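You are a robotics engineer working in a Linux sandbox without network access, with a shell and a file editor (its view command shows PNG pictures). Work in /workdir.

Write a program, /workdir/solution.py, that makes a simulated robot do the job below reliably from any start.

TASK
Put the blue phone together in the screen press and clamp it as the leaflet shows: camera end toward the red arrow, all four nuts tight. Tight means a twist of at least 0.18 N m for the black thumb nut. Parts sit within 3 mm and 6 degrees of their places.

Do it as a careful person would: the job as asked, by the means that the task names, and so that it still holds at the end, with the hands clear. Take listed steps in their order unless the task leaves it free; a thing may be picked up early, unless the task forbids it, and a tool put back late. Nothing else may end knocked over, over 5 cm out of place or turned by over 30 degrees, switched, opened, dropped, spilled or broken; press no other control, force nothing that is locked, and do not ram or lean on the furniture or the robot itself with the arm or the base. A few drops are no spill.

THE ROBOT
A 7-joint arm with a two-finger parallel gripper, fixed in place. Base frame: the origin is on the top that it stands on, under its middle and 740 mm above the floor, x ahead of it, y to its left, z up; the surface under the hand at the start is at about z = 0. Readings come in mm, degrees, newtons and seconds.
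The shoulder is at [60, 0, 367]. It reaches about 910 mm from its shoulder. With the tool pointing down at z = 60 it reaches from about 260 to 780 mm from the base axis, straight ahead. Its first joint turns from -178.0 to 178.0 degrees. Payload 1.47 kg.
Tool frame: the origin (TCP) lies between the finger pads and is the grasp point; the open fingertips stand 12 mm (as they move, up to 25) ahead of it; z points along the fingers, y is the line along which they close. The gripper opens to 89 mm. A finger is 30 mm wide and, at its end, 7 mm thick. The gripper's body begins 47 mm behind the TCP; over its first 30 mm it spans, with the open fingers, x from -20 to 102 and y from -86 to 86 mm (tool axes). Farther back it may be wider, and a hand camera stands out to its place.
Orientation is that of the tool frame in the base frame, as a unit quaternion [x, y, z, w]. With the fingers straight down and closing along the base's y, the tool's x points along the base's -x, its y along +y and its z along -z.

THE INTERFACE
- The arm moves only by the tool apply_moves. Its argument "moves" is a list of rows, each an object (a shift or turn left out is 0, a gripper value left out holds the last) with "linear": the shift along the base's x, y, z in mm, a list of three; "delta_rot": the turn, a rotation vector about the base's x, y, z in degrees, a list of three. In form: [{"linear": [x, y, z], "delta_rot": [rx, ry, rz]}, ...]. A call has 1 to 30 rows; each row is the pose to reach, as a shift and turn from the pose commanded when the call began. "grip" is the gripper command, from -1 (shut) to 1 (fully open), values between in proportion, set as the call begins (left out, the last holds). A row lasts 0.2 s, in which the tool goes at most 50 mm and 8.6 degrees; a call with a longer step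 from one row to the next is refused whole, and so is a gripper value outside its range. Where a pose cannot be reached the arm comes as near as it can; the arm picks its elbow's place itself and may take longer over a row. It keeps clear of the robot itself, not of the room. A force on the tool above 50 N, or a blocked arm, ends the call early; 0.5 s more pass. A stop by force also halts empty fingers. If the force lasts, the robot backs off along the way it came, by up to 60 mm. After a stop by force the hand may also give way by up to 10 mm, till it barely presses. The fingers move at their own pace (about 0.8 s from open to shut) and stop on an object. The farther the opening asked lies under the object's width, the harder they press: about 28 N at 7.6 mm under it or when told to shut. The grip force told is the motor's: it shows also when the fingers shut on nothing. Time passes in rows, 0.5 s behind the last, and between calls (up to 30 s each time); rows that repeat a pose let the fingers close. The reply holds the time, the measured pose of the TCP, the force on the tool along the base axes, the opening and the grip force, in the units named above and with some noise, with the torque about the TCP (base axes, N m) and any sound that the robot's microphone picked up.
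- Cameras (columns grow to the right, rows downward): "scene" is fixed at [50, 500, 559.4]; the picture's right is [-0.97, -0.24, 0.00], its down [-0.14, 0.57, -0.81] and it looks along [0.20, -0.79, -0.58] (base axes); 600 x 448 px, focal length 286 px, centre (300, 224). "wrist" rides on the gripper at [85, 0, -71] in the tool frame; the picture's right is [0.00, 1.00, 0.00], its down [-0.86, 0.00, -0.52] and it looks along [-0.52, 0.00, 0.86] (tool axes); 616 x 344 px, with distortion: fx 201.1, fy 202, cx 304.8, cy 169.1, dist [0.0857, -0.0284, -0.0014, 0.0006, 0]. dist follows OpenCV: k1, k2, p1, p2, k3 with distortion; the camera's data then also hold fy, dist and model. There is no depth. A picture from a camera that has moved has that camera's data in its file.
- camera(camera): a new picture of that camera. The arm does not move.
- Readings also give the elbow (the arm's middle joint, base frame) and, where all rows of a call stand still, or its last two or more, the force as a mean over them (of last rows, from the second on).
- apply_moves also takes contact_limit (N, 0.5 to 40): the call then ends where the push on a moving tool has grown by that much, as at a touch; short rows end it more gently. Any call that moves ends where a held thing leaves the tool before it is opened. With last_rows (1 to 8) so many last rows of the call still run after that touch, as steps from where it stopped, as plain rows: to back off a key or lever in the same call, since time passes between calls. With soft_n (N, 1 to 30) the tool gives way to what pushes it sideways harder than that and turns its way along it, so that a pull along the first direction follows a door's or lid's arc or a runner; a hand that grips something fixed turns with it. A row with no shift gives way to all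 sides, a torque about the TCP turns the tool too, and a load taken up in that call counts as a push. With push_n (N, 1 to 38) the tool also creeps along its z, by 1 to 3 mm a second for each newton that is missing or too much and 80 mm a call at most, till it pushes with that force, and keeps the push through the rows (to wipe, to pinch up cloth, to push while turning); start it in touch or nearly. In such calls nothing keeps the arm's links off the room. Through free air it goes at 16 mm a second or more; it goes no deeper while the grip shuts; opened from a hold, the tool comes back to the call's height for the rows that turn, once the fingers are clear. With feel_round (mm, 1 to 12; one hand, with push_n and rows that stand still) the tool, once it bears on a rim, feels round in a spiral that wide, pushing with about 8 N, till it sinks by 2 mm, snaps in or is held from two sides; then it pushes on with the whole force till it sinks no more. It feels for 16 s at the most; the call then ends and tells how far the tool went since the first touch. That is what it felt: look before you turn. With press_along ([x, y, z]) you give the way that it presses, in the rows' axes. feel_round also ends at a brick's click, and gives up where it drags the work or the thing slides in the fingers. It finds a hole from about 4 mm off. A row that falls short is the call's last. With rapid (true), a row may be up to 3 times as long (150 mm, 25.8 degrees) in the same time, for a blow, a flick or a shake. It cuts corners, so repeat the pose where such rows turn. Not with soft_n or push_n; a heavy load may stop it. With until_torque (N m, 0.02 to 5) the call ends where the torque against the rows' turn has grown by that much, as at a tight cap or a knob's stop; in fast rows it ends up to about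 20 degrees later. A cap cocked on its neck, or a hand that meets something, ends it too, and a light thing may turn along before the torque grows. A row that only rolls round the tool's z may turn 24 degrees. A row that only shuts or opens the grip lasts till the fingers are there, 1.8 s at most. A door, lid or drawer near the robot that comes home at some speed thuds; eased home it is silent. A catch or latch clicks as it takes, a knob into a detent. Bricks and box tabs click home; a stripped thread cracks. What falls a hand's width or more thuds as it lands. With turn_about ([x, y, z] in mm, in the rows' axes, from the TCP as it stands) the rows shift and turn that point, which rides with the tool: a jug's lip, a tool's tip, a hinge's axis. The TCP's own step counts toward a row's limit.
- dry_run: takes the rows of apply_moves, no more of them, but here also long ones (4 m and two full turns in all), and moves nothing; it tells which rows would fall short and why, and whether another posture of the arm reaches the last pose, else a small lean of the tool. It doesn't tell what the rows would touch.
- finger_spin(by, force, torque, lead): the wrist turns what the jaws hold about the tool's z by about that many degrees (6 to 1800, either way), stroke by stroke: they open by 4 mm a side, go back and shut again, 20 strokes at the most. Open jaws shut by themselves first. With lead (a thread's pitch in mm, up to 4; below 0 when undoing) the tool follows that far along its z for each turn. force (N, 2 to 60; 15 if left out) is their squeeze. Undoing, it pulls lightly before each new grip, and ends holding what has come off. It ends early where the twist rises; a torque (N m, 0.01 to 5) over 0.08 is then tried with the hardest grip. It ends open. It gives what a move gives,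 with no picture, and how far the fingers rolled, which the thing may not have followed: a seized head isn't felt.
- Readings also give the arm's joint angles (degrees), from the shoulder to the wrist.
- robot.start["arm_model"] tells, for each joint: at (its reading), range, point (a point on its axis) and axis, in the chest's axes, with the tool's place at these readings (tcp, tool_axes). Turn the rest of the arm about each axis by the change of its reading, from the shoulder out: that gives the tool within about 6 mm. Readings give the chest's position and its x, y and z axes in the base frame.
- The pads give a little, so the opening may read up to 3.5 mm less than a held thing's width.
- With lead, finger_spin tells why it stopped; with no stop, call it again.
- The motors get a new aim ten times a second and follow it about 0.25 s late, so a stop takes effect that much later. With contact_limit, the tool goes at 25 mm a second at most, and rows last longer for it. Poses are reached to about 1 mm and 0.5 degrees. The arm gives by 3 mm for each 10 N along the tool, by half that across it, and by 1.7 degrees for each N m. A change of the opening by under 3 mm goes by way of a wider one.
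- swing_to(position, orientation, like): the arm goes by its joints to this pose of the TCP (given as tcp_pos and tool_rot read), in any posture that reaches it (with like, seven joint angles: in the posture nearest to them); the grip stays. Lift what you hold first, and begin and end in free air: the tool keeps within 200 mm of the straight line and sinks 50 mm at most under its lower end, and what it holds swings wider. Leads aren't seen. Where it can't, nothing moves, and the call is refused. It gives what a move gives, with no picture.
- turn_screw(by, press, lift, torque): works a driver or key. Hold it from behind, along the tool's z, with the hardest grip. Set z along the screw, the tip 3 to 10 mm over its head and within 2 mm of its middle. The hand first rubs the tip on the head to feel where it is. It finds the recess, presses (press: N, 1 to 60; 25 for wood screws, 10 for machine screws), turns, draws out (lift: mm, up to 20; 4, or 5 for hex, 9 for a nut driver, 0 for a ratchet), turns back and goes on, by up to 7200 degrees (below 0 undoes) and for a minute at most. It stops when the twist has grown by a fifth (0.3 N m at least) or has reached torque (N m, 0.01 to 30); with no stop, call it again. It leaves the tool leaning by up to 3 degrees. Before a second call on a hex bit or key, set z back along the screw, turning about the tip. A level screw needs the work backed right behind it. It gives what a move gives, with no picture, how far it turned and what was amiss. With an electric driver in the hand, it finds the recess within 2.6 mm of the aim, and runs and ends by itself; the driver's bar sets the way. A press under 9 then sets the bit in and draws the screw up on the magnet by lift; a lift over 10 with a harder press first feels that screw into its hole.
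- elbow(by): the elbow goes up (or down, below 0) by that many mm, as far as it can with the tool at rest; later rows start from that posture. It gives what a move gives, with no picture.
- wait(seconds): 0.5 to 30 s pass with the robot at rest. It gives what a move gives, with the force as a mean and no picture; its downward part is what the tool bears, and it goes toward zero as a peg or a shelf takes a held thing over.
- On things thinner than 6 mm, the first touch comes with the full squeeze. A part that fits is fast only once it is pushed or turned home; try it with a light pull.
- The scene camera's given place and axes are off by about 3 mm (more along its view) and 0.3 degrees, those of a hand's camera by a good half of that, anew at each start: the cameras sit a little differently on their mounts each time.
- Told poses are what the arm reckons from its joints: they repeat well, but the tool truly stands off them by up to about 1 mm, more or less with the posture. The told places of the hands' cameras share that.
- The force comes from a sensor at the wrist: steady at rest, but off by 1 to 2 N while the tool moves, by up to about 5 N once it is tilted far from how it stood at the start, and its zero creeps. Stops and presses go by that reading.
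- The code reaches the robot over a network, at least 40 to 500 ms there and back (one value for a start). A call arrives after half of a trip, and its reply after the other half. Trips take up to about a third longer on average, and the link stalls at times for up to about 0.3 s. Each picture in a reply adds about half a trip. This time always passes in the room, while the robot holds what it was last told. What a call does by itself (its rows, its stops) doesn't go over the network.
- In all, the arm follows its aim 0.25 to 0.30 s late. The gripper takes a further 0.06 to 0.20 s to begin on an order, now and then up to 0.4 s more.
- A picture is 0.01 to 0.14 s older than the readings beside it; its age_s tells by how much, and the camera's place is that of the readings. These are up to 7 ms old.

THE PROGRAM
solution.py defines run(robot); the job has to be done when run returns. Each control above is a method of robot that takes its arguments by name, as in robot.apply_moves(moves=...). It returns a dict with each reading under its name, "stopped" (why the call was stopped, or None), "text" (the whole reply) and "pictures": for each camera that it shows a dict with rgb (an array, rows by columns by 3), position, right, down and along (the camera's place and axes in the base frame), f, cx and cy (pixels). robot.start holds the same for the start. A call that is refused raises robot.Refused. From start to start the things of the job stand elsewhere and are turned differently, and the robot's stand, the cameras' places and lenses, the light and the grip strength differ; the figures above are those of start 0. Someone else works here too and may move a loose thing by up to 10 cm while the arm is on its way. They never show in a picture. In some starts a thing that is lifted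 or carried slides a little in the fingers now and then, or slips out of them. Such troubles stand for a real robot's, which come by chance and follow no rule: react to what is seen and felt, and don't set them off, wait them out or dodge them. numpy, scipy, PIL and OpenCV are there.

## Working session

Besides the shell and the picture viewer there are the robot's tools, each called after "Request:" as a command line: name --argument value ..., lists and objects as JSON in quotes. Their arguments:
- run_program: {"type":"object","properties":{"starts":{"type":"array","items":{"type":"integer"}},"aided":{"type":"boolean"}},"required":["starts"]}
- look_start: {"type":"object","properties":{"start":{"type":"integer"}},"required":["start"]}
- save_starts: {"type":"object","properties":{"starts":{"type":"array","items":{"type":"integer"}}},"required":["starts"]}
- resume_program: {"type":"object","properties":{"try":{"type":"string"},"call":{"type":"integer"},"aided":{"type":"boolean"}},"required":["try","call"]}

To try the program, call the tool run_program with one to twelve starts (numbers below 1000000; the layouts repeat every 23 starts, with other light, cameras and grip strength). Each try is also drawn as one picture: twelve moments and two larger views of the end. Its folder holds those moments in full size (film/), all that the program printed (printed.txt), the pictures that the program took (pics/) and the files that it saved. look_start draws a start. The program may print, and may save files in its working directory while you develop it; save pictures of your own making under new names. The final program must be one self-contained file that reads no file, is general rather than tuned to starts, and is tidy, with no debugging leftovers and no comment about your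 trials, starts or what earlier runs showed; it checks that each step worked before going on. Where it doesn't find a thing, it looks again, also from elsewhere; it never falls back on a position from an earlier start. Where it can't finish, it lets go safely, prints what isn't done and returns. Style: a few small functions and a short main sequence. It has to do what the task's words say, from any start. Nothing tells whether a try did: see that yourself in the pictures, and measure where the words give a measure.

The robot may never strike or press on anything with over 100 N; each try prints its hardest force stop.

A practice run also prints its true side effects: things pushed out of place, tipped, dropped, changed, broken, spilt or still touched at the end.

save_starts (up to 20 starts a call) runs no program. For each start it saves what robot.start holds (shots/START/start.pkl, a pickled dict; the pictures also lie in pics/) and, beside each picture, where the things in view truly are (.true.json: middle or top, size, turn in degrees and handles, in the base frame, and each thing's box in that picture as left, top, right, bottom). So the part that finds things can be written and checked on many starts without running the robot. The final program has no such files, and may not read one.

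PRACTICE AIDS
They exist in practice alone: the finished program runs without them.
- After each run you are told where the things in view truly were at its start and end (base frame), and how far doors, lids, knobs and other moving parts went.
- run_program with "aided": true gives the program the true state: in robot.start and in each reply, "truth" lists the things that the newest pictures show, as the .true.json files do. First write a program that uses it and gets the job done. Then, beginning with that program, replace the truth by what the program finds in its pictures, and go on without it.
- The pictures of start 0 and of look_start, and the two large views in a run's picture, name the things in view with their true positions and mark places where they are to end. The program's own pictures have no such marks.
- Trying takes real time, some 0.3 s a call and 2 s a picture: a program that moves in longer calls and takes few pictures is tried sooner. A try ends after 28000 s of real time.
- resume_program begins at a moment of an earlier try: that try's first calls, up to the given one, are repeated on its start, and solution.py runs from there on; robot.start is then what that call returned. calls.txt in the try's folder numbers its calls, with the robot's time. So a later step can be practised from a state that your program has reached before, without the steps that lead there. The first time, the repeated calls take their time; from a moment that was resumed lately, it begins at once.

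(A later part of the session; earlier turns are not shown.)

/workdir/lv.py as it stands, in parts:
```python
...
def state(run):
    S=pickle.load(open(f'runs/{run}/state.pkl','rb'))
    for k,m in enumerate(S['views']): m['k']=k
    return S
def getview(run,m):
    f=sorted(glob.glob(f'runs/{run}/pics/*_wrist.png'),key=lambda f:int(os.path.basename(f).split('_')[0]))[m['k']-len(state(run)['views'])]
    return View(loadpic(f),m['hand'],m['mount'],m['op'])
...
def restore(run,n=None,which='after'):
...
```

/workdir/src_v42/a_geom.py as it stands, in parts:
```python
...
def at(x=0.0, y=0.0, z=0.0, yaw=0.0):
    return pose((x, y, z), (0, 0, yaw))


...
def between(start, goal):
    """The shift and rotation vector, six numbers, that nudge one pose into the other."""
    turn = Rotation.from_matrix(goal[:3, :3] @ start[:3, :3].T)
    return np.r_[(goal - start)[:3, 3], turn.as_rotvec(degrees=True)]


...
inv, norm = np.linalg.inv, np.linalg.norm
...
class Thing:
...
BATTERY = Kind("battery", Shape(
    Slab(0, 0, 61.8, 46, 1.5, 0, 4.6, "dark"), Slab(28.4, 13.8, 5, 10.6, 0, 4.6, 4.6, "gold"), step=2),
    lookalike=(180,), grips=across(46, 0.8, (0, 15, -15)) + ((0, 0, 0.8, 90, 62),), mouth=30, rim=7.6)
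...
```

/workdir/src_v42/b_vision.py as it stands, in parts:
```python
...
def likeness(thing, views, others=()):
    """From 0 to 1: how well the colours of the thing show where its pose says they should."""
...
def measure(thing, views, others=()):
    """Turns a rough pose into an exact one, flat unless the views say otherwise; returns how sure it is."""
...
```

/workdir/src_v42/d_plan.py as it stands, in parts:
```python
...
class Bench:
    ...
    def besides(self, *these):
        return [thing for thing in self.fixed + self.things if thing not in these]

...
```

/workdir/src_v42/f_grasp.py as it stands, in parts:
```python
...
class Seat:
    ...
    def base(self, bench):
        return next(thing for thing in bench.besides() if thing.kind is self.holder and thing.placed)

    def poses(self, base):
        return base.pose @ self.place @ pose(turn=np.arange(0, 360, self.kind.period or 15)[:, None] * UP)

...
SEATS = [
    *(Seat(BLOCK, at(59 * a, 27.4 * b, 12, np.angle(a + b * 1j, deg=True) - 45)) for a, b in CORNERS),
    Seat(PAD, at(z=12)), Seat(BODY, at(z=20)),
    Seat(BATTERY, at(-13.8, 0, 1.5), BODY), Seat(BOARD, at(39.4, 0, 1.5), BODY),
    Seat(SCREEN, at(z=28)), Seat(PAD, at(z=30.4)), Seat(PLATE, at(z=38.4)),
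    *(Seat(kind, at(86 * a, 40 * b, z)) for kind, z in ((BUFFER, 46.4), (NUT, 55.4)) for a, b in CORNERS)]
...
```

```bash
cd /workdir && cat lv.py; cat mv.py; cat gr.py; grep -n "LYING\|LEANING\|TUMBLED\|STILL\|SURE\|FAINT" src/a_geom.py; cat src/z_hooks.py
```

```text
"""lv.py RUN n1 n2 ... : overlays of logged views (after-state). options via env SC (scale), CROP=x,y,z,size"""
from off import *
import sys
ALLK={k.name:k for k in (*PARTS,PRESS,PROP,WALL,STAND)}
@cache
def state(run):
    S=pickle.load(open(f'runs/{run}/state.pkl','rb'))
    for k,m in enumerate(S['views']): m['k']=k
    return S
def getview(run,m):
    f=sorted(glob.glob(f'runs/{run}/pics/*_wrist.png'),key=lambda f:int(os.path.basename(f).split('_')[0]))[m['k']-len(state(run)['views'])]
    return View(loadpic(f),m['hand'],m['mount'],m['op'])
def ths(snap): return [Thing(ALLK[n],p,s,pl) for n,p,s,pl in snap]
def show(run,m,sc=2,which='after',box=None):
    v=getview(run,m);T=ths(m[which]);P=[t for t in T if t.kind in PARTS or t.kind is PRESS]
    im=overlay(v,P,sc=sc,others=[t for t in T if t.kind is not PLATE])
    for t in P:
        u=v.project(t.pose[:3,3])*sc
        if abs(u).max()<5000: cv2.putText(im,'%s %d'%(t.kind.name.split()[-1][:3],t.sureness*100),(int(u[0])+12,int(u[1])-12),0,.45,(255,0,255),1)
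    if box: im=im[int(box[1]*sc):int(box[3]*sc),int(box[0]*sc):int(box[2]*sc)].copy()
    cv2.putText(im,f'{run} {m["n"]}',(3,14),0,.5,(0,255,255),1)
    return im
def chart(run):
    S=state(run);im=cv2.cvtColor(cv2.resize(255-S['clutter'],None,fx=2,fy=2),8)
    for t in ths(S['views'][-1]['after']):
        for p in carry(t.pose,t.kind.shape.rim): cv2.circle(im,tuple(((p-S['grid0'])[:2]/2).astype(int).tolist()),0,(0,0,255) if t.sureness<.6 else (0,160,0))
    return im[::-1]
if __name__=='__main__':
    run=sys.argv[1];S=state(run);sc=float(os.environ.get('SC',1.5));box=os.environ.get('BOX');box=box and eval(box)
    ims=[show(run,min(S['views'],key=lambda m:abs(m['n']-int(n))),sc,os.environ.get('W','before'),box) for n in sys.argv[2:]]
    mont(ims,min(len(ims),int(os.environ.get('C',2))),'tmp/a.png')
class FakeArm:
    def __init__(s,m): s.hand=s.aim=m['hand'];s.mount=m['mount'];s.opening=m['op'];s.load=None;s.hold=m['hold']
def restore(run,n=None,which='after'):
    S=state(run);m=S['views'][-1] if n is None else min(S['views'],key=lambda m:abs(m['n']-n));T=ths(m[which])
    b=Bench(T[0],[t for t in T if t.kind is PROP]);b.things=[t for t in T if t.kind in PARTS];b.press.placed=True
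    if 'heights' in S: b.bare=S['bare'];b.heights=S['heights'].astype('f4')
    else:
        vs,k=survey_views(run);now=b.things;b.things=[t for t in ths([x for x in S['views'] if x['n']<=k][-1]['after']) if t.kind in PARTS];b.map_clutter(vs);b.things=now
    a=FakeArm(m)
    if m['load']: a.load=min((t for t in b.things if t.kind.name==m['load']),key=lambda t:norm((t.pose-a.hand)[:3,3]))
    return a,b,m
def survey_views(run):
    import re
    s=open(f'runs/{run}/log.txt').read();a=int(re.search(r'\[(\d+)\] > survey',s)[1]);b=int(re.search(r'\[(\d+)\] < survey',s)[1])
    return [getview(run,m) for m in state(run)['views'] if a<m['n']<=b],b
"""mv.py run:n[:x,y] ... crops round the image middle; env SC,C,W,H(alf sizes)"""
from lv import *
sc=float(os.environ.get('SC',1.6));hx,hy=eval(os.environ.get('H','125,95'));ims=[]
for s in sys.argv[1:]:
    run,n,*c=s.split(':');run=[os.path.basename(r) for r in glob.glob('runs/0'+run.replace('s','_start'))][0]
    m=min(state(run)['views'],key=lambda m:abs(m['n']-int(n)));x,y=eval(c[0]) if c else (305,max(hy,115))
    ims.append(cv2.resize(show(run,m,sc,os.environ.get('W','after'),(x-hx,y-hy,x+hx,y+hy)),(int(2*hx*sc),int(2*hy*sc))))
mont(ims,min(len(ims),int(os.environ.get('C',4))),'tmp/a.png')
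from lv import *
run,n,kn=sys.argv[1],int(sys.argv[2]),sys.argv[3]
a,bench,m=restore(run,n);thing=min((t for t in bench.things if t.kind is KINDS[kn] and not t.placed),key=lambda t:norm((t.pose-m['hand'])[:2,3]));obstacles=bench.besides(thing)
if os.environ.get('REMAP'):
    vs,k=survey_views(run);now=bench.things;bench.heights[:]=0;bench.things=[t for t in ths([x for x in state(run)['views'] if x['n']<=k][-1]['after']) if t.kind in PARTS];bench.map_clutter(vs);bench.things=now
thing.pose=at(z=-carry(thing.pose,thing.kind.shape.rim)[:,2].min(initial=0))@thing.pose
thing.tumbled=bool(os.environ.get('TUM'))
bench.unmap(thing)
print('pose',thing.pose[:3,3].round(1),'tilt',tilt_of(thing.pose).round(1),'in press',bench.press.local(thing.pose[:3,3]).round(1))
for k in range(int(os.environ.get('N',3))):
    g=plan_grasp(bench,thing,None,obstacles)
    if not g: print('none');break
    print('   tot %.1f w %d op %d elev %.0f st %.0f depth %.1f crowd %.1f gap %.1f'%(g.cost-5,g.width,g.opening,tilt_of(g.hand)-90,stretch(g.hand),grip_depth(thing,g.hand[None],g.width)[0],crowding_of(bench,g.hand[None],g.width,obstacles)[0][0],room(g.hand[None],hand_balls(g.opening),obstacles)[0]),g.hand[:3,3].round(),thing.local(g.hand[:3,3]).round(),(inv(thing.pose)@g.hand)[:2,2].round(2),'yaw %.0f'%yaw_of(g.hand))
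    bench.failed_grasps.append(g.hand)
c=((thing.pose[:3,3]-bench.grid[0,0])[:2]/4).astype(int)
ims=[]
for ch in (1.0-bench.bare,bench.heights/67):
    im=cv2.cvtColor(cv2.resize((255-255*ch[c[1]-30:c[1]+30,c[0]-30:c[0]+30]).astype('u1'),None,fx=6,fy=6,interpolation=0),8)
    for t in bench.things:
        for p in carry(t.pose,t.kind.shape.rim): cv2.circle(im,tuple((((p-bench.grid[0,0])[:2]/4-c+30.5)*6).astype(int).tolist()),1,(0,160,0))
    ims.append(im[::-1])
ims.append(cv2.resize(show(run,m,1.4),(645,360)))
cv2.imwrite('tmp/a.png',np.hstack(ims))
322:STILL, LYING = (0.3, 0.3, 0.3, 0.3, 0.3, 0.3), (3, 3, 0.6, 0.1, 0.1, 5)     # doubts about a pose
323:LEANING, TUMBLED = (3, 3, 5, 10, 10, 4), (1.5, 1.5, 1.5, 5, 5, 5)
326:SURE = 0.48     # sureness from which a sighting counts as a part
327:FAINT = 0.32    # sureness from which a known part counts as still there


# ================= DEV HOOKS
import pickle, time, traceback
np.set_printoptions(precision=1,suppress=True,linewidth=200)
_S={'views':[], 'arm':None,'bench':None,'n':0}
_T0=time.time();_LOG=open('log.txt','w')
def L(*a):
    print(f"[{_S['n']}]",*a,file=_LOG,flush=True)
def tw(T):
    return f"({T[0,3]:.1f},{T[1,3]:.1f},{T[2,3]:.1f} y{yaw_of(T):.1f} t{tilt_of(T):.1f})"
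def _fmt(x):
    if isinstance(x,Thing): return f"{x.kind.name.split()[-1]}{tw(x.pose)}s{x.sureness:.2f}"
    if isinstance(x,Kind): return x.name
    if isinstance(x,np.ndarray): return tw(x) if x.shape==(4,4) else str(x) if x.size<7 else f'arr{x.shape}'
    if isinstance(x,(Arm,Bench,View)): return ''
    if isinstance(x,(list,tuple)): return '['+' '.join(_fmt(y) for y in x[:4])+']'
    if isinstance(x,float): return f'{x:.2f}'
    if hasattr(x,'__dataclass_fields__'): return '{'+' '.join(k+'='+_fmt(getattr(x,k)) for k in x.__dataclass_fields__)+'}'
    return str(x)
class _Rob:
    def __init__(s,r): s._r=r; s.start=r.start; s.Refused=r.Refused
    def __getattr__(s,n):
        def f(**k):
            if _S['n']-_S.get('fill',_S['n'])>900: raise RuntimeError('dev cap')
            r=getattr(s._r,n)(**k);_S['n']+=1;_S['reply']=r
            if n=='dry_run':
                if not r["text"].startswith("every row"): L('   dry',r['text'][:200])
            elif n!='camera':
                L('   ',n,len(k.get('moves',[])),{a:(round(b,2) if isinstance(b,float) else b) for a,b in k.items() if a!='moves'},r['time_s'],r['tcp_pos'],'F',r['wrist_force'],'op',r['opening'],r['finger_force'],'j57',*[int(r['joint angles'][k]) for k in (4,6)],'M',r['moment'][2],'el',r['elbow'][2],r['text'].split('time_s')[0][:150],*[t[:110].replace('\n','; ') for t in r['text'].split('chest axes')[1].split('\n',1)[1:]])
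            return r
        return f
def _snap():
    b=_S['bench']
    return [(t.kind.name,t.pose.copy(),t.sureness,t.placed) for t in b.fixed+b.things] if b else []
_look=Arm.look
def _look2(s):
    if _S['views']: _S['views'][-1]['after']=_snap()
    v=_look(s);v.n=_S['n']
    _S['views'].append(dict(n=_S['n'],hand=v.hand,mount=v.mount,op=s.opening,before=_snap(),hold=s.hold if s.load else None,load=s.load and s.load.kind.name,truth=_S['reply'].get('truth')));L('   look',tw(v.pose));return v
Arm.look=_look2
_binit=Bench.__init__
def _binit2(s,*a): _binit(s,*a);_S['bench']=s;L('bench',_fmt(a[0]),[(tw(inv(a[0].pose)@l.pose@at(y=-150))) for l in a[1]])
Bench.__init__=_binit2
def _wrap(name,loud=False):
    g=globals()
    if name not in g: return
    f=g[name]
    def w(*a,**k):
        if name in('fill','check_nut'): _S['fill']=_S['n']
        L('>',name,*[_fmt(x) for x in a],k or '');t=time.process_time()
        try: r=f(*a,**k)
        except Exception as e:
            L('!',name,repr(e))
            if loud: print(f"[{_S['n']}]",e)
            raise
        L('<',name,_fmt(r),*[_fmt(x) for x in a if isinstance(x,Thing)],f'cpu {time.process_time()-t:.1f}');return r
    g[name]=w
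for _n in 'push_level slide_leaflet leaflet_shift gauge_press survey plan_grasp misfit untwist press_home spin_tight release inspect close_in pick put_aside insert aim_at_seat search_near search find_attitude tighten in_the_way fill check_nut'.split(): _wrap(_n)
_si=Setback.__init__
def _si2(s,m):
    _si(s,m)
    if isinstance(m,str) and 'no place to look' not in m: print(f"[{_S['n']}]",m)
Setback.__init__=_si2
_ch=check_hold
def check_hold(arm):
    h=arm.hold;v=_ch(arm);L('   hold',tw(h),'change',between(h,arm.hold))
    for t in _S['reply'].get('truth') or []:
        c=t.get('centre',t.get('middle'))
        if c and arm.load.kind.name in t['name'] and norm(c-arm.load.pose[:3,3])<30: L('   true',c,t['yaw'],t['tilt'],t['foot_top_z'],'mine',tw(arm.load.pose))
    return v
_run=run
def run(robot):
    try: _run(_Rob(robot))
    except Exception: print(traceback.format_exc()[-500:])
    b=_S['bench']
    if _S['views']: _S['views'][-1]['after']=_snap()
    if b:
        for t in b.things: L('end',_fmt(t),tw(inv(b.press.pose)@t.pose),t.placed)
    pickle.dump(dict(views=_S['views'],bare=b and b.bare,heights=b and b.heights.astype('u1'),grid0=b and b.grid[0,0]),open('state.pkl','wb'))
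    print('calls',_S['n'],'pics',len(_S['views']),'cpu %.0f'%time.process_time(),'wall %.0f'%(time.time()-_T0))
```

```bash
cd /workdir && cat src/a_geom.py
```

```text
"""Assembles the blue phone in the screen press and clamps it.

Lengths are mm, angles degrees, poses 4x4 matrices. A part's frame has its origin on its
underside and x toward its camera end; the press's frame has x along the red arrow.
"""
from contextlib import contextmanager, suppress
from copy import copy
from dataclasses import dataclass
from functools import cache, cached_property
from itertools import combinations, cycle, islice, product

import cv2
import numpy as np
from scipy.spatial.transform import Rotation


# ---------------------------------------------------------------- poses

def pose(xyz=(0, 0, 0), turn=(0, 0, 0)):
    """Pose (or stack of poses) from a shift and a rotation vector."""
    T = np.zeros(np.broadcast(xyz, turn).shape[:-1] + (4, 4))
    T[..., :3, :3] = Rotation.from_rotvec(np.array(turn, float), degrees=True).as_matrix()
    T[..., :3, 3] = xyz
    T[..., 3, 3] = 1
    return T


def at(x=0.0, y=0.0, z=0.0, yaw=0.0):
    return pose((x, y, z), (0, 0, yaw))


def carry(T, points):
    return np.asarray(points, float) @ np.swapaxes(T[..., :3, :3], -1, -2) + (
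        T[:3, 3] if T.ndim == 2 else T[:, None, :3, 3])


def between(start, goal):
    """The shift and rotation vector, six numbers, that nudge one pose into the other."""
    turn = Rotation.from_matrix(goal[:3, :3] @ start[:3, :3].T)
    return np.r_[(goal - start)[:3, 3], turn.as_rotvec(degrees=True)]


def nudge(T, step):
    """The pose shifted, and turned about its own origin, along the outer frame's axes."""
    step = np.asarray(step, float)
    moved = pose(turn=step[..., 3:]) @ T
    moved[..., :3, 3] = T[:3, 3] + step[..., :3]
    return moved


def unlike(poses, other):
    """How much poses differ, counting a degree like a millimetre."""
    return norm((poses - other)[..., :3, :] * [40, 40, 40, 1], axis=(-2, -1))


def yaw_of(T):
    return np.degrees(np.arctan2(T[1, 0], T[0, 0]))


def tilt_of(T):
    return np.degrees(np.arccos(T[..., 2, 2].clip(-1, 1)))


inv, norm = np.linalg.inv, np.linalg.norm
UP = np.array([0.0, 0.0, 1.0])
DOWN = pose(turn=(180, 0, 0))
SHOULDER = np.array([60.0, 0.0, 367.0])
RANDOM = np.random.default_rng(0)
CORNERS = [(1, 1), (-1, -1), (1, -1), (-1, 1)]


# ---------------------------------------------------------------- shapes

@dataclass
class Slab:
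    """An upright prism with rounded corners; without height it is a painted mark."""
    x: float
    y: float
    length: float
    width: float
    radius: float
    foot: float
    top: float
    colour: str = ""

    def outline_distance(self, p):
        qx = abs(p[..., 0] - self.x) - self.length / 2 + self.radius
        qy = abs(p[..., 1] - self.y) - self.width / 2 + self.radius
        return (np.hypot(np.maximum(qx, 0), np.maximum(qy, 0))
                + np.minimum(np.maximum(qx, qy), 0) - self.radius)

    def distance(self, p):
        side = self.outline_distance(p)
        up = np.maximum(p[..., 2] - self.top, self.foot - p[..., 2])
        return (np.hypot(np.maximum(side, 0), np.maximum(up, 0))
                + np.minimum(np.maximum(side, up), 0))

    def outline(self, step):
        """Points round the slab at height zero, and their outward normals."""
        half = np.array([self.length / 2, self.width / 2, 0]) - [self.radius, self.radius, 0]
        ends = half * np.array([(1, -1, 0), (1, 1, 0), (-1, 1, 0), (-1, -1, 0), (1, -1, 0)])
        centres, angles = [], []
        for k in range(4):
            for t in spread(norm(ends[k + 1] - ends[k]) / step):
                centres.append(ends[k] + t * (ends[k + 1] - ends[k]))
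                angles.append(k)
            for t in spread(self.radius * 1.6 / min(step, 2.5)):
                centres.append(ends[k + 1])
                angles.append(k + t)
        angles = np.array(angles) * np.pi / 2
        normals = np.c_[np.cos(angles), np.sin(angles), 0 * angles]
        return np.array(centres) + self.radius * normals + [self.x, self.y, 0], normals

    def hides(self, points, eye):
        rays = eye - points + 1e-9
        low = np.array([self.x - self.length / 2, self.y - self.width / 2, self.foot]) + 0.2
        high = np.array([self.x + self.length / 2, self.y + self.width / 2, self.top]) - 0.2
        a, b = ((low - points) / rays).T.copy(), ((high - points) / rays).T.copy()
        enter, leave = np.minimum(a, b).max(0, initial=0), np.maximum(a, b).min(0, initial=1)
        hit = enter < leave
        if hit.any():
            path = points[hit] + np.linspace(enter[hit], leave[hit], 5)[..., None] * rays[hit]
            hit[hit] = (self.outline_distance(path) < -0.15).any(0) & (self.distance(points[hit]) > -0.15)
        return hit


def spread(count):
    count = int(np.ceil(count))
    return (np.arange(count) + 0.5) / max(count, 1)


def square_grid(half, step):
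    line = np.arange(-(half // step), half // step + 1) * step
    return np.stack([*np.meshgrid(line, line), np.zeros((len(line),) * 2)], -1)


def disc(x, y, diameter, foot, top, colour=""):
    return Slab(x, y, diameter, diameter, diameter / 2, foot, top, colour)


class Shape:
    """A body made of slabs, with the edges and the colours that a camera sees of it."""

    def __init__(self, *slabs, step=2.5, lines=(), tint=""):
        self.slabs, self.tint = slabs, tint or slabs[0].colour
        self.solids = [s for s in slabs if s.top > s.foot]
        self.colours = {s.colour: s.top for s in slabs if s.colour}
        rims = [rim for s in slabs for rim in self._rims(s, step)]
        for a, b in np.array(lines):
            points = np.linspace(a, b, 14)[1:-1]
            rims.append((points, (b - a) / norm(b - a) + 0 * points, np.zeros(12)))
        self.rim, self.along, self.side = map(np.concatenate, zip(*rims))
        self.size, self.extent = norm(self.rim[:, :2], axis=1).max(), norm(self.rim, axis=1).max()
        self.height, self.small = self.rim[:, 2].max(), bool(self.size < 25)

    def _rims(self, slab, step):
        """Points on a slab's free edges, their directions, and 1 for its top or -1 for its foot."""
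        points, normals = slab.outline(step)
        for z in {slab.foot, slab.top}:
            side = np.sign(2 * z - slab.foot - slab.top)
            keep = (self.distance(points + 0.3 * normals + (z - 0.3 * side) * UP) > 0) | (side == 0)
            yield points[keep] + z * UP, np.cross(UP, normals[keep]), np.full(keep.sum(), side)

    def distance(self, points):
        return np.min([s.distance(points) for s in self.solids], axis=0)

    def outline_distance(self, points):
        return np.min([s.outline_distance(points) for s in self.solids], axis=0)

    def hides(self, points, eye):
        """Which of the points lie behind this shape, seen from the eye (all in its frame)."""
        return np.any([s.hides(points, eye) for s in self.solids], axis=0)

    def edges(self, eye):
        """Points on the edges that show from the eye, and the edges' directions."""
        rays = eye - self.rim
        shown = (np.cross(rays, self.along)[:, 2] > 0) | (rays[:, 2] * self.side >= 0)
        points, along = [self.rim[shown]], [self.along[shown]]
        for s in self.solids:
            away = np.array([s.x - eye[0], s.y - eye[1], 0])
            if s.length == 2 * s.radius and norm(away) > 2 * s.radius:
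                sine = s.radius / norm(away)
                for side, t in product((1, -1), spread((s.top - s.foot) / 2.5)):
                    out = side * np.sqrt(1 - sine ** 2) * away[[1, 0, 2]] * [-1, 1, 0] - away * sine
                    points.append([out * sine + [s.x, s.y, s.foot + t * (s.top - s.foot)]])
                    along.append([[0, 0, side]])
        points, along = np.concatenate(points), np.concatenate(along)
        shown = ~self.hides(points, eye)
        return points[shown], along[shown]

    def pattern(self, colour, points):
        """Seen from above: 1 where the shape has this colour, -1 in a band round that, else 0."""
        sign = np.zeros(points.shape[:-1])
        for s in self.slabs:
            if s.colour == colour:
                on_shape = (self.outline_distance(points) < 0) | (colour == self.slabs[0].colour)
                sign[on_shape & (s.outline_distance(points) < min(5, s.width / 2))] = -1
        for s in self.slabs:
            inside = s.outline_distance(points) < 0
            sign[inside] = 1 if s.colour == colour else -abs(sign[inside]) * bool(s.colour)
        return sign

    def silhouette(self, eye):
        """Points across the line of sight, with 1 where the shape shows there and -1 beside it."""
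        middle = self.height / 2 * UP
        across_sight = np.linalg.svd((eye - middle)[None])[2][1:]
        reach = np.hypot(self.size, self.height / 2) + 2
        flat = square_grid(reach, reach / 10.5).reshape(-1, 3)[:, :2]
        points = middle + flat[norm(flat, axis=1) < reach] @ across_sight
        return points, 2 * self.hides(2 * points - eye, eye) - 1

    @cached_property
    def spots(self):
        """For each colour, sample points of its pattern with their signs."""
        found = {}
        for colour, z in self.colours.items():
            points = RANDOM.uniform(-1, 1, (40000, 3)) * [self.size + 5, self.size + 5, 0] + [0, 0, z]
            sign = self.pattern(colour, points)
            keep = np.r_[np.flatnonzero(sign > 0)[:120], np.flatnonzero(sign < 0)[:120]]
            found[colour] = points[keep], sign[keep]
        return found


def balanced(sign):
    """Weights that take the mean over the positive places less the mean over the negative ones."""
    return ((sign > 0) / max(1, (sign > 0).sum()) - (sign < 0) / max(1, (sign < 0).sum())).astype("f4")


@dataclass(eq=False)
class Kind:
    """A sort of thing, and how it is handled."""
    name: str
    shape: Shape
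    period: int = 360       # the turn after which it looks the same again
    lookalike: tuple = ()   # turns after which it looks nearly the same
    clarity: float = 1      # share of its edges that a picture tells apart
    grips: tuple = ()       # (x, y, height of the fingertips, direction of the tool's x, width)
    spare_grips: tuple = ()     # further grips for a part that has fallen over
    reversible: bool = False
    tilts: tuple = (30,)    # by how much it may lie tilted after a fall
    mouth: float = 34       # height above the bench at which it meets its guides in the press
    rim: float = 0          # height above its seat below which the fingertips cannot go


@dataclass(eq=False)
class Thing:
    kind: Kind
    pose: np.ndarray
    sureness: float = 0
    placed: bool = False
    tumbled: bool = False

    def local(self, points):
        return carry(inv(self.pose), points)

    def distance(self, points):
        return self.kind.shape.distance(self.local(points))


def sureness_of(thing):
    return thing.sureness


def apart(thing, other):
    return norm((thing.pose - other.pose)[:2, 3])


def across(width, bite, places=(0, 20, -20, 40, -40)):
    return tuple((x, 0, bite, 0, width) for x in places)


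def all_round(width, bite):
    return tuple((0, 0, bite, yaw, width) for yaw in range(0, 180, 15))


PRESS = Kind("press", Shape(
    Slab(0, 0, 204, 112, 6, 0, 12),
    *(disc(a * x, b * y, *size) for a, b in CORNERS for x, y, *size in (
        (52, 35.4, 5, 12, 21), (67, 20.4, 5, 12, 21), (86, 40, 12, 12, 38.5), (86, 40, 6, 38.5, 61.7))),
    step=3, lines=list(combinations([(80, -11, 12), (98, 0, 12), (80, 11, 12)], 2))))
BLOCK = Kind("corner block", Shape(
    Slab(0, 8, 28, 12, 0, 0, 22, "pale"), Slab(8, 0, 12, 28, 0, 0, 22, "pale"),
    disc(-7, 8, 6, 0, 0), disc(8, -7, 6, 0, 0), disc(-7, 8, 6, 22, 22, "hole"), disc(8, -7, 6, 22, 22, "hole"),
    lines=[((x, y, 0), (x, y, 22)) for x, y in ((14, 14), (-14, 14), (-14, 2), (2, -14), (14, -14))],
    step=1.2, tint="cream"),
    lookalike=(90, -90, 180), grips=((2, 0, 6, 0, 28), (0, 2, 6, 90, 28)), spare_grips=((0, 0, 6, 45, 39.6),),
    reversible=True, tilts=(45, 90), mouth=21)
PAD = Kind("press pad", Shape(Slab(0, 0, 120, 57, 4, 0, 8, "red")),
           period=180, grips=across(57, 1.5))
BODY = Kind("phone body", Shape(
    Slab(0, 0, 119.6, 56.7, 7, 0, 8, "blue"), Slab(0, 0, 116.5, 53.5, 5.2, 8, 8),
    Slab(-49.9, 0, 13.5, 47.7, 2, 7.8, 7.8, "black"), Slab(21.1, 0, 2, 53, 0, 7.8, 7.8, "black"),
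    disc(50.6, 15.6, 9.8, 1.2, 1.2)),
    lookalike=(180,), grips=across(57, 1.5), clarity=0.72)
BATTERY = Kind("battery", Shape(
    Slab(0, 0, 61.8, 46, 1.5, 0, 4.6, "dark"), Slab(28.4, 13.8, 5, 10.6, 0, 4.6, 4.6, "gold"), step=2),
    lookalike=(180,), grips=across(46, 0.8, (0, 15, -15)) + ((0, 0, 0.8, 90, 62),), mouth=30, rim=7.6)
BOARD = Kind("main board", Shape(
    Slab(0, 0, 36, 51, 4, 0, 1.6, "green"), Slab(-2, -8, 24, 26, 1, 2.6, 4.8, "metal"),
    Slab(10.7, 16.2, 10, 10, 1.5, 1.6, 5), step=2),
    lookalike=(180,), mouth=32, rim=7.6,
    grips=((-2, -8, 2, 90, 24), (-11, -8, 2, 0, 26), (0, 0, -1.5, 0, 51), (0, 0, -1.5, 90, 36)))
SCREEN = Kind("touch screen", Shape(
    Slab(0, 0, 120, 57, 7, 0, 2.4, "pale"), Slab(0, 0, 93.5, 51, 0, 2.4, 2.4, "dark"),
    Slab(51.5, 0, 15, 18, 2, 2.4, 2.4, "red"), tint="dark"),
    grips=across(57, -1.2))
PLATE = Kind("press plate", Shape(
    Slab(0, 0, 194, 104, 6, 0, 8, "glass"), Slab(0, 0, 64, 16, 4, 8, 32, "dark"), step=4, tint="dark"),
    period=180, grips=across(16, 13, (0,)), mouth=62)
BUFFER = Kind("buffer", Shape(disc(0, 0, 18, 0, 9, "yellow"), disc(0, 0, 7, 9, 9), step=1),
              period=0, grips=all_round(18, 1.5), reversible=True, tilts=(30, 60, 90), mouth=62)
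NUT = Kind("thumb nut", Shape(
    disc(0, 0, 25.4, 4, 14, "black"), disc(0, 0, 13, 0, 4), disc(0, 0, 6.8, 14, 14), step=1, tint="dark"),
    period=0, grips=all_round(26, 3), tilts=(30, 60, 90, 120, 150, 180), mouth=62)
PARTS = (PLATE, SCREEN, PAD, BODY, BATTERY, BOARD, BLOCK, BUFFER, NUT)
LEAFLET = Kind("leaflet", Shape(Slab(0, 0, 420, 300, 0, -1, 0), step=8))
PROP = Kind("leaflet with its prop", Shape(Slab(0, 0, 420, 300, 0, -100, 0), step=20))
WALL = Kind("unseen space behind the leaflets", Shape(Slab(0, 90, 4000, 100, 0, 0, 1000), step=200))
STAND = Kind("robot's stand", Shape(
    Slab(0, 40, 282, 352, 0, 59, 101), disc(0, 0, 220, 0, 59), disc(-105, 165, 70, 101, 900), step=20))
TIGHT = 0.18    # N m
STILL, LYING = (0.3, 0.3, 0.3, 0.3, 0.3, 0.3), (3, 3, 0.6, 0.1, 0.1, 5)     # doubts about a pose
LEANING, TUMBLED = (3, 3, 5, 10, 10, 4), (1.5, 1.5, 1.5, 5, 5, 5)
STAND_OFF = at(z=-35)
LEAN = 16       # of the hand at a post that is too near the arm's column for an upright hand
SURE = 0.48     # sureness from which a sighting counts as a part
FAINT = 0.32    # sureness from which a known part counts as still there
```

```bash
cd /workdir && cat > t1.py <<'E'
from lv import *
run='042_start247'
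a,bench,m=restore(run,341,'before')
bench.things=[t for t in bench.things if t.kind is not BATTERY]
S=state(run)
V={n:getview(run,min(S['views'],key=lambda m:abs(m['n']-n))) for n in (335,338,341,344,347,350,355,361)}
seat=[s for s in SEATS if s.kind is BATTERY][0];P=seat.poses(seat.base(bench))[0]
for ns in ((335,338,341),(344,347,350),(350,355),(361,)):
  views=[V[n] for n in ns]
  for dx,dz in ((0,0),(0,0),(-5,2),(-5,4),(0,3)):
    t=Thing(BATTERY,P@at(dx,0,dz));s=measure(t,views,bench.besides())
    print(ns,dx,dz,'%.2f'%s,between(at(),inv(P)@t.pose).round(1),'like %.2f'%likeness(t,views,bench.besides()))
E
python3 t1.py; cat src/f_grasp.py | sed -n 1,110p
```

```text
(335, 338, 341) 0 0 0.60 [-9.1 -1.3 -0.1 -0.  -0.   1.9] like 0.68
(335, 338, 341) 0 0 0.60 [-9.1 -1.4 -0.1 -0.  -0.   1.9] like 0.68
(335, 338, 341) -5 2 0.57 [-9.1 -1.5  1.5 -0.  -0.   2.5] like 0.70
(335, 338, 341) -5 4 0.71 [-10.1   0.2   4.    1.6   7.5   0.1] like 0.69
(335, 338, 341) 0 3 0.60 [-9.2 -1.1  0.1 -0.4 -0.8  2.2] like 0.69
(344, 347, 350) 0 0 0.70 [-10.1   0.2   2.8   1.4   4.4  -0.2] like 0.75
(344, 347, 350) 0 0 0.70 [-10.1   0.2   2.8   1.5   4.4  -0.1] like 0.75
(344, 347, 350) -5 2 0.70 [-10.1   0.2   2.8   1.3   4.4  -0.2] like 0.75
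(344, 347, 350) -5 4 0.64 [-9.7  0.1  4.4 -0.  -0.  -0.6] like 0.61
(344, 347, 350) 0 3 0.69 [-10.1   0.3   3.    1.2   4.6  -0.3] like 0.74
(350, 355) 0 0 0.70 [-9.8 -0.4  0.3  0.  -0.   0.2] like 0.77
(350, 355) 0 0 0.29 [ 2.9 -0.3  0.   0.  -0.   0.3] like 0.14
(350, 355) -5 2 0.73 [-10.1  -0.1   2.   -0.   -0.   -0. ] like 0.76
(350, 355) -5 4 0.70 [-10.1   0.1   3.7  -0.   -0.   -0.1] like 0.73
(350, 355) 0 3 0.73 [-10.1  -0.1   2.9  -0.   -0.    0.1] like 0.75
(361,) 0 0 0.74 [-9.8 -0.   0.1 -0.  -0.  -0.7] like 0.79
(361,) 0 0 0.74 [-9.8 -0.   0.1 -0.  -0.  -0.7] like 0.79
(361,) -5 2 0.77 [-10.1   0.    1.9   0.   -0.   -0.7] like 0.78
(361,) -5 4 0.70 [-10.4   0.    3.8  -0.   -0.   -0.7] like 0.77
(361,) 0 3 0.72 [-10.   -0.2   2.8  -0.   -0.   -0.2] like 0.77


# ---------------------------------------------------------------- choosing a grasp

@dataclass
class Seat:
    """Where a part belongs, in the frame of the press or of the phone body."""
    kind: Kind
    place: np.ndarray
    holder: Kind = PRESS

    def base(self, bench):
        return next(thing for thing in bench.besides() if thing.kind is self.holder and thing.placed)

    def poses(self, base):
        return base.pose @ self.place @ pose(turn=np.arange(0, 360, self.kind.period or 15)[:, None] * UP)

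    def level(self, bench):
        return self.poses(self.base(bench))[0, 2, 3]

    def hands(self, base, hold, width):
        """Poses of the hand from which a part held like this is let go."""
        tips = carry(inv(hold), finger_corners(width))[:, 2].min()
        return at(z=max(0, self.kind.rim - tips)) @ self.poses(base) @ inv(hold)


SEATS = [
    *(Seat(BLOCK, at(59 * a, 27.4 * b, 12, np.angle(a + b * 1j, deg=True) - 45)) for a, b in CORNERS),
    Seat(PAD, at(z=12)), Seat(BODY, at(z=20)),
    Seat(BATTERY, at(-13.8, 0, 1.5), BODY), Seat(BOARD, at(39.4, 0, 1.5), BODY),
    Seat(SCREEN, at(z=28)), Seat(PAD, at(z=30.4)), Seat(PLATE, at(z=38.4)),
    *(Seat(kind, at(86 * a, 40 * b, z)) for kind, z in ((BUFFER, 46.4), (NUT, 55.4)) for a, b in CORNERS)]


@dataclass
class Grasp:
    hand: np.ndarray
    width: float
    opening: float
    direct: bool        # whether the part can go to its seat without being put down on the way
    cost: float


def finger_corners(width, along=(15, -15)):
    return [(x, (width / 2 + 5) * side, tip_depth(width)) for x in along for side in (1, -1)]


@cache
def excess_pitch(kind, pitch):
    """How far from flat a part held at this pitch is let go, as the hand has to stay off the bench."""
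    period = 180 if kind.reversible else 360
    pitch = (pitch - 10 + period / 2) % period - period / 2
    return pitch - np.clip(pitch, -46, 46)


def slants(kind, tumbled):
    """Rows of roll, pitch and sideways shift of the fingers on a part, with a cost."""
    if tumbled:
        return [(roll, pitch, shift, abs(roll) / 3 + abs(excess_pitch(kind, pitch)) / 12 + abs(shift) / 8)
                for roll, pitch, shift in product((0, 12, -12), range(-176, 180, 8), (0, 8, -8))]
    level = [(0, shift, (shift / 10) ** 2) for shift in (0, 4, -4, 8, -8, 11.5, -11.5)]
    steep = [(s * pitch, -s * shift, pitch / 10) for s, pitch, shift in product((1, -1), range(4, 57, 4), (0, 7, 12))]
    return [(roll, pitch, shift, cost + abs(roll) / 3) for roll in (0, 7, -7, 14, -14, 21, -21)
            for pitch, shift, cost in level + steep if not (roll and pitch % 12)]


@cache
def grasp_table(kind, tumbled):
    """For each width: poses of the hand in the part's frame, their costs, and which are square."""
    roll, pitch, shift, cost = np.array(slants(kind, tumbled)).T
    slanted = DOWN @ pose(turn=np.outer(roll, (1, 0, 0))) @ pose(turn=np.outer(pitch, (0, 1, 0)))
    square, table = (pitch == 0) | ((abs(pitch) == LEAN) & (kind.period == 0)), {}
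    square &= (roll == 0) & ((shift == 0) | (kind is not NUT))
    for (x, y, bite, direction, width), flip in product(kind.grips + kind.spare_grips * tumbled, (0, 180)):
        height = (kind.shape.slabs[0].foot + kind.shape.height) / 2 if tumbled else bite
        deeper = np.where(tumbled, 3, width / 2 * np.sin(np.radians(abs(roll))))
        local = at(x, y, height, direction + flip) @ slanted @ pose(np.c_[-shift, 0 * shift, deeper - tip_depth(width)])
        if not tumbled:     # fingers that stand over the part stay at the height of their bite
            tips = carry(local, finger_corners(width, np.linspace(-15, 15, 11)))
            local[:, 2, 3] += ((bite - tips[..., 2]) * (kind.shape.outline_distance(tips) < 1)).max(1).clip(0)
        balls = np.r_[hand_balls(width + 6), hand_balls(width + 12)]
        fits = (kind.shape.distance(carry(local, balls[:, :3])) - balls[:, 3]).min(1) > -0.3
        table.setdefault(width, []).append((local[fits], cost[fits] + (x * x + y * y) / 625, square[fits]))
    return {width: [np.concatenate(column) for column in zip(*rows)] for width, rows in table.items()}


@cache
def edge_table(kind):
    """Like grasp_table, for pinching the upper edge of a long, flat part that leans on something."""
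    thickness = kind.shape.height
    rows = np.array(list(product((0, 20, -20), (0, 12, -12), (0, 180), (0, 180))))
    local = [at(z=thickness / 2, yaw=side) @ pose((shift, 17, 0), (90 + roll, 0, 0))
             @ at(z=-tip_depth(thickness), yaw=flip) for shift, roll, side, flip in rows]
    return {thickness: [np.array(local), abs(rows[:, :2]).sum(1) / 12, np.ones(len(rows), bool)]}


def grip_depth(thing, hands, width):
    """How far the part reaches in between the finger pads, past their rounded edges."""
    x, up = np.array(list(product((0, 5, -5, 9, -9, 12, -12, 13.5, -13.5), np.geomspace(1.5, 18, 23)))).T
    depths = []
    for side in (1, -1):
        points = np.c_[x, np.full(len(x), side * (width / 2 - 2)), tip_depth(width) - up]
        inside = thing.distance(carry(hands, points)) < 0
        depths.append((inside * np.minimum(up - 1.2, 15 - abs(x))).max(1))
    return np.min(depths, 0).clip(0, 5.5)


def by_shield(thing, width):
    """Whether the fingers stand on the main board, either side of its shield."""
    return thing.kind is BOARD and width < 30
```

```bash
cd /workdir && cat src/c_arm.py
```

```text
# ---------------------------------------------------------------- the arm

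class Setback(Exception):
    """A step did not work out; it may be tried again after a fresh look."""


class Blocked(Setback):
    """The arm was stopped on its way."""


class Lost(Setback):
    """A part is not where it was thought to be."""

    def __init__(self, thing, what):
        super().__init__(f"the {thing.kind.name} {what}")
        self.thing = thing


def to_polar(hand):
    """Radius and azimuth about the first joint, height, roll of the wrist, and two angles of lean."""
    x, y, _ = hand[:3, 3] - SHOULDER
    azimuth = np.degrees(np.arctan2(y, x))
    turn = Rotation.from_matrix((at(yaw=-azimuth) @ hand @ DOWN)[:3, :3])
    return np.r_[np.hypot(x, y), azimuth, hand[2, 3], turn.as_euler("zyx", degrees=True)]


def from_polar(polar):
    polar = np.asarray(polar, float)
    turn = Rotation.from_euler("zyx", polar[..., 3:], degrees=True).as_rotvec(degrees=True)
    return pose(SHOULDER * [1, 1, 0], polar[..., 1:2] * UP) @ pose(polar[..., :3] * [1, 0, 1], turn) @ DOWN


def line(start, goal, step):
    """Poses along the straight way, at most one step apart."""
    change = between(start, goal)
    count = int(max(norm(change[:3]) / step, norm(change[3:]) / 7)) + 1
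    return nudge(start, np.linspace(0, 1, count + 1)[1:, None] * change)


def arc(start, goal, step):
    """Poses along the way round the first joint, which keeps the wrist within its range."""
    a, b = to_polar(start), to_polar(goal)
    change = b - a
    length = norm(change[:3] * [1, np.radians(max(a[0], b[0])), 1])
    turn = abs(change[1] + change[3]) + norm(change[4:]) + 0.7 * abs(change[1])
    return from_polar(np.linspace(a, b, int(max(length, 5 * turn) / step) + 2)[1:])


def wrist_of(hands):
    """Where the arm's wrist lies for these poses of the hand."""
    axis = hands[..., :3, 2]
    flange = hands[..., :3, 3] - 247 * axis
    back = np.cross(axis, np.cross(SHOULDER - flange, axis))
    return flange + 76 * back / norm(back, axis=-1, keepdims=True)


def stretch(hands):
    return norm(wrist_of(hands) - SHOULDER, axis=-1)


def wrist_roll(hands):
    """About how far the last joint stands from the middle of its range; a sideways lean adds to it."""
    out, camera_side, axis = (v[:, 0] + 1j * v[:, 1] for v in (wrist_of(hands) - SHOULDER, hands[..., 0], hands[..., 2]))
    roll = np.angle(camera_side / out, deg=True)
    return np.maximum(abs(roll), abs(roll + 100 * (axis * abs(out) / out).imag))


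def in_reach(hands):
    """Whether the arm is long enough, its last joint within range, and the hand clear of its column."""
    corners = carry(hands, [(0, 0, -247), (0, 30, -70), (0, -30, -70), (70, 0, -83)]) - SHOULDER
    return ((stretch(hands) > 112) & (stretch(hands) < 644) & (wrist_roll(hands) < 160)
            & (norm(corners[..., :2], axis=2) > 125).all(1))


class Arm:
    """The robot's controls in terms of poses."""

    def __init__(self, robot):
        self.robot = robot
        self.load = self.hold = None    # the part held, and its pose in the hand
        self.note(robot.start)
        self.mount = inv(self.hand) @ camera_pose(robot.start["pictures"]["wrist"])

    def note(self, reply, way=()):
        """Takes in the readings after a move along that way."""
        self.hand = pose(reply["tcp_pos"], Rotation.from_quat(reply["tool_rot"]).as_rotvec(degrees=True))
        self.opening, self.force, self.stopped = reply["opening"], np.array(reply["wrist_force"]), reply["stopped"]
        self.elbow, self.joints, self.twist = np.array(reply["elbow"]), reply["joint angles"], reply["moment"][2]
        self.arrived = not (len(way) == 0 or self.stopped or "commanded pose" in reply["text"]
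                            or norm(between(way[-1], self.hand)) > 4)
        self.aim = way[-1] if self.arrived else self.hand
        if norm(self.force) < 3:    # a free hand that stays off its aim shows that the robot has shifted it
            error = between(self.aim, self.hand)
            self.aim = nudge(self.aim, ramp(norm(error), 1.3, 2.5) * error)
        if self.load:
            self.load.pose = self.hand @ self.hold
            if reply["finger_force"] < 3 or "left" in (self.stopped or ""):
                thing, self.load = self.load, None
                if len(way):    # a slip shows some rows after it began
                    thing.pose = way[max(0, unlike(np.array(way), self.hand).argmin() - 3)] @ self.hold
                self.set_fingers(self.opening)
                raise Lost(thing, "slipped out of the fingers")

    def rows(self, poses):
        """The rows that lead through the poses, to the tenth that the robot takes; and the way they give."""
        changes = np.array([between(self.aim, goal) for goal in poses])
        for last, turn in zip(changes[:, 3:], changes[1:, 3:]):
            if norm(turn - last) > 180:     # the way goes on beyond half a turn
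                turn *= 1 - 360 / norm(turn)
        changes = changes.round(1)
        return [{"linear": change[:3], "delta_rot": change[3:]} for change in changes.tolist()], nudge(self.aim, changes)

    def can_follow(self, poses):
        return self.robot.dry_run(moves=self.rows(poses)[0])["text"].startswith("every row is in reach")

    def follow(self, poses, **options):
        """Goes through the poses; returns whether it got to the end."""
        for k in range(0, len(poses), 30):
            rows, way = self.rows(poses[k:k + 30])
            self.note(self.robot.apply_moves(moves=rows, **options), way)
            if not self.arrived:
                return False
        return True

    def move(self, goal, step=20, **options):
        return self.follow(line(self.aim, goal, step), **options)

    def settle(self, goal, within=(0.35, 0.35, 0.35)):
        """Goes to a pose nearby, and again until the hand reads close to it along each of its axes."""
        aim = goal
        for k in range(6):
            error = carry(inv(goal), self.hand[:3, 3])
            if (abs(error) < within).all():
                return
            if k > 1:
                aim = aim @ pose(-0.4 * error.clip(-1, 1))
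            self.follow([aim @ at(z=-1.5), aim])

    def lift_elbow(self):
        """Brings the elbow back up when it has wandered to one side."""
        sideways = np.cross(UP, wrist_of(self.hand) - SHOULDER)
        if abs((self.elbow - SHOULDER) @ sideways) > 70 * norm(sideways):
            with suppress(self.robot.Refused):
                self.note(self.robot.elbow(by=200), [self.aim])

    def unwind(self):
        """Turns the last joint back to the middle of its range."""
        self.move(nudge(self.aim, [0, 0, 0, 0, 0, self.joints[6]]))

    def set_fingers(self, opening):
        self.follow([self.aim] * 3, grip=float(np.clip(opening / 44.5 - 1, -1, 1)))

    def look(self):
        picture = self.robot.camera(camera="wrist")["pictures"]["wrist"]
        return View(picture, self.hand, self.mount, self.opening)
```

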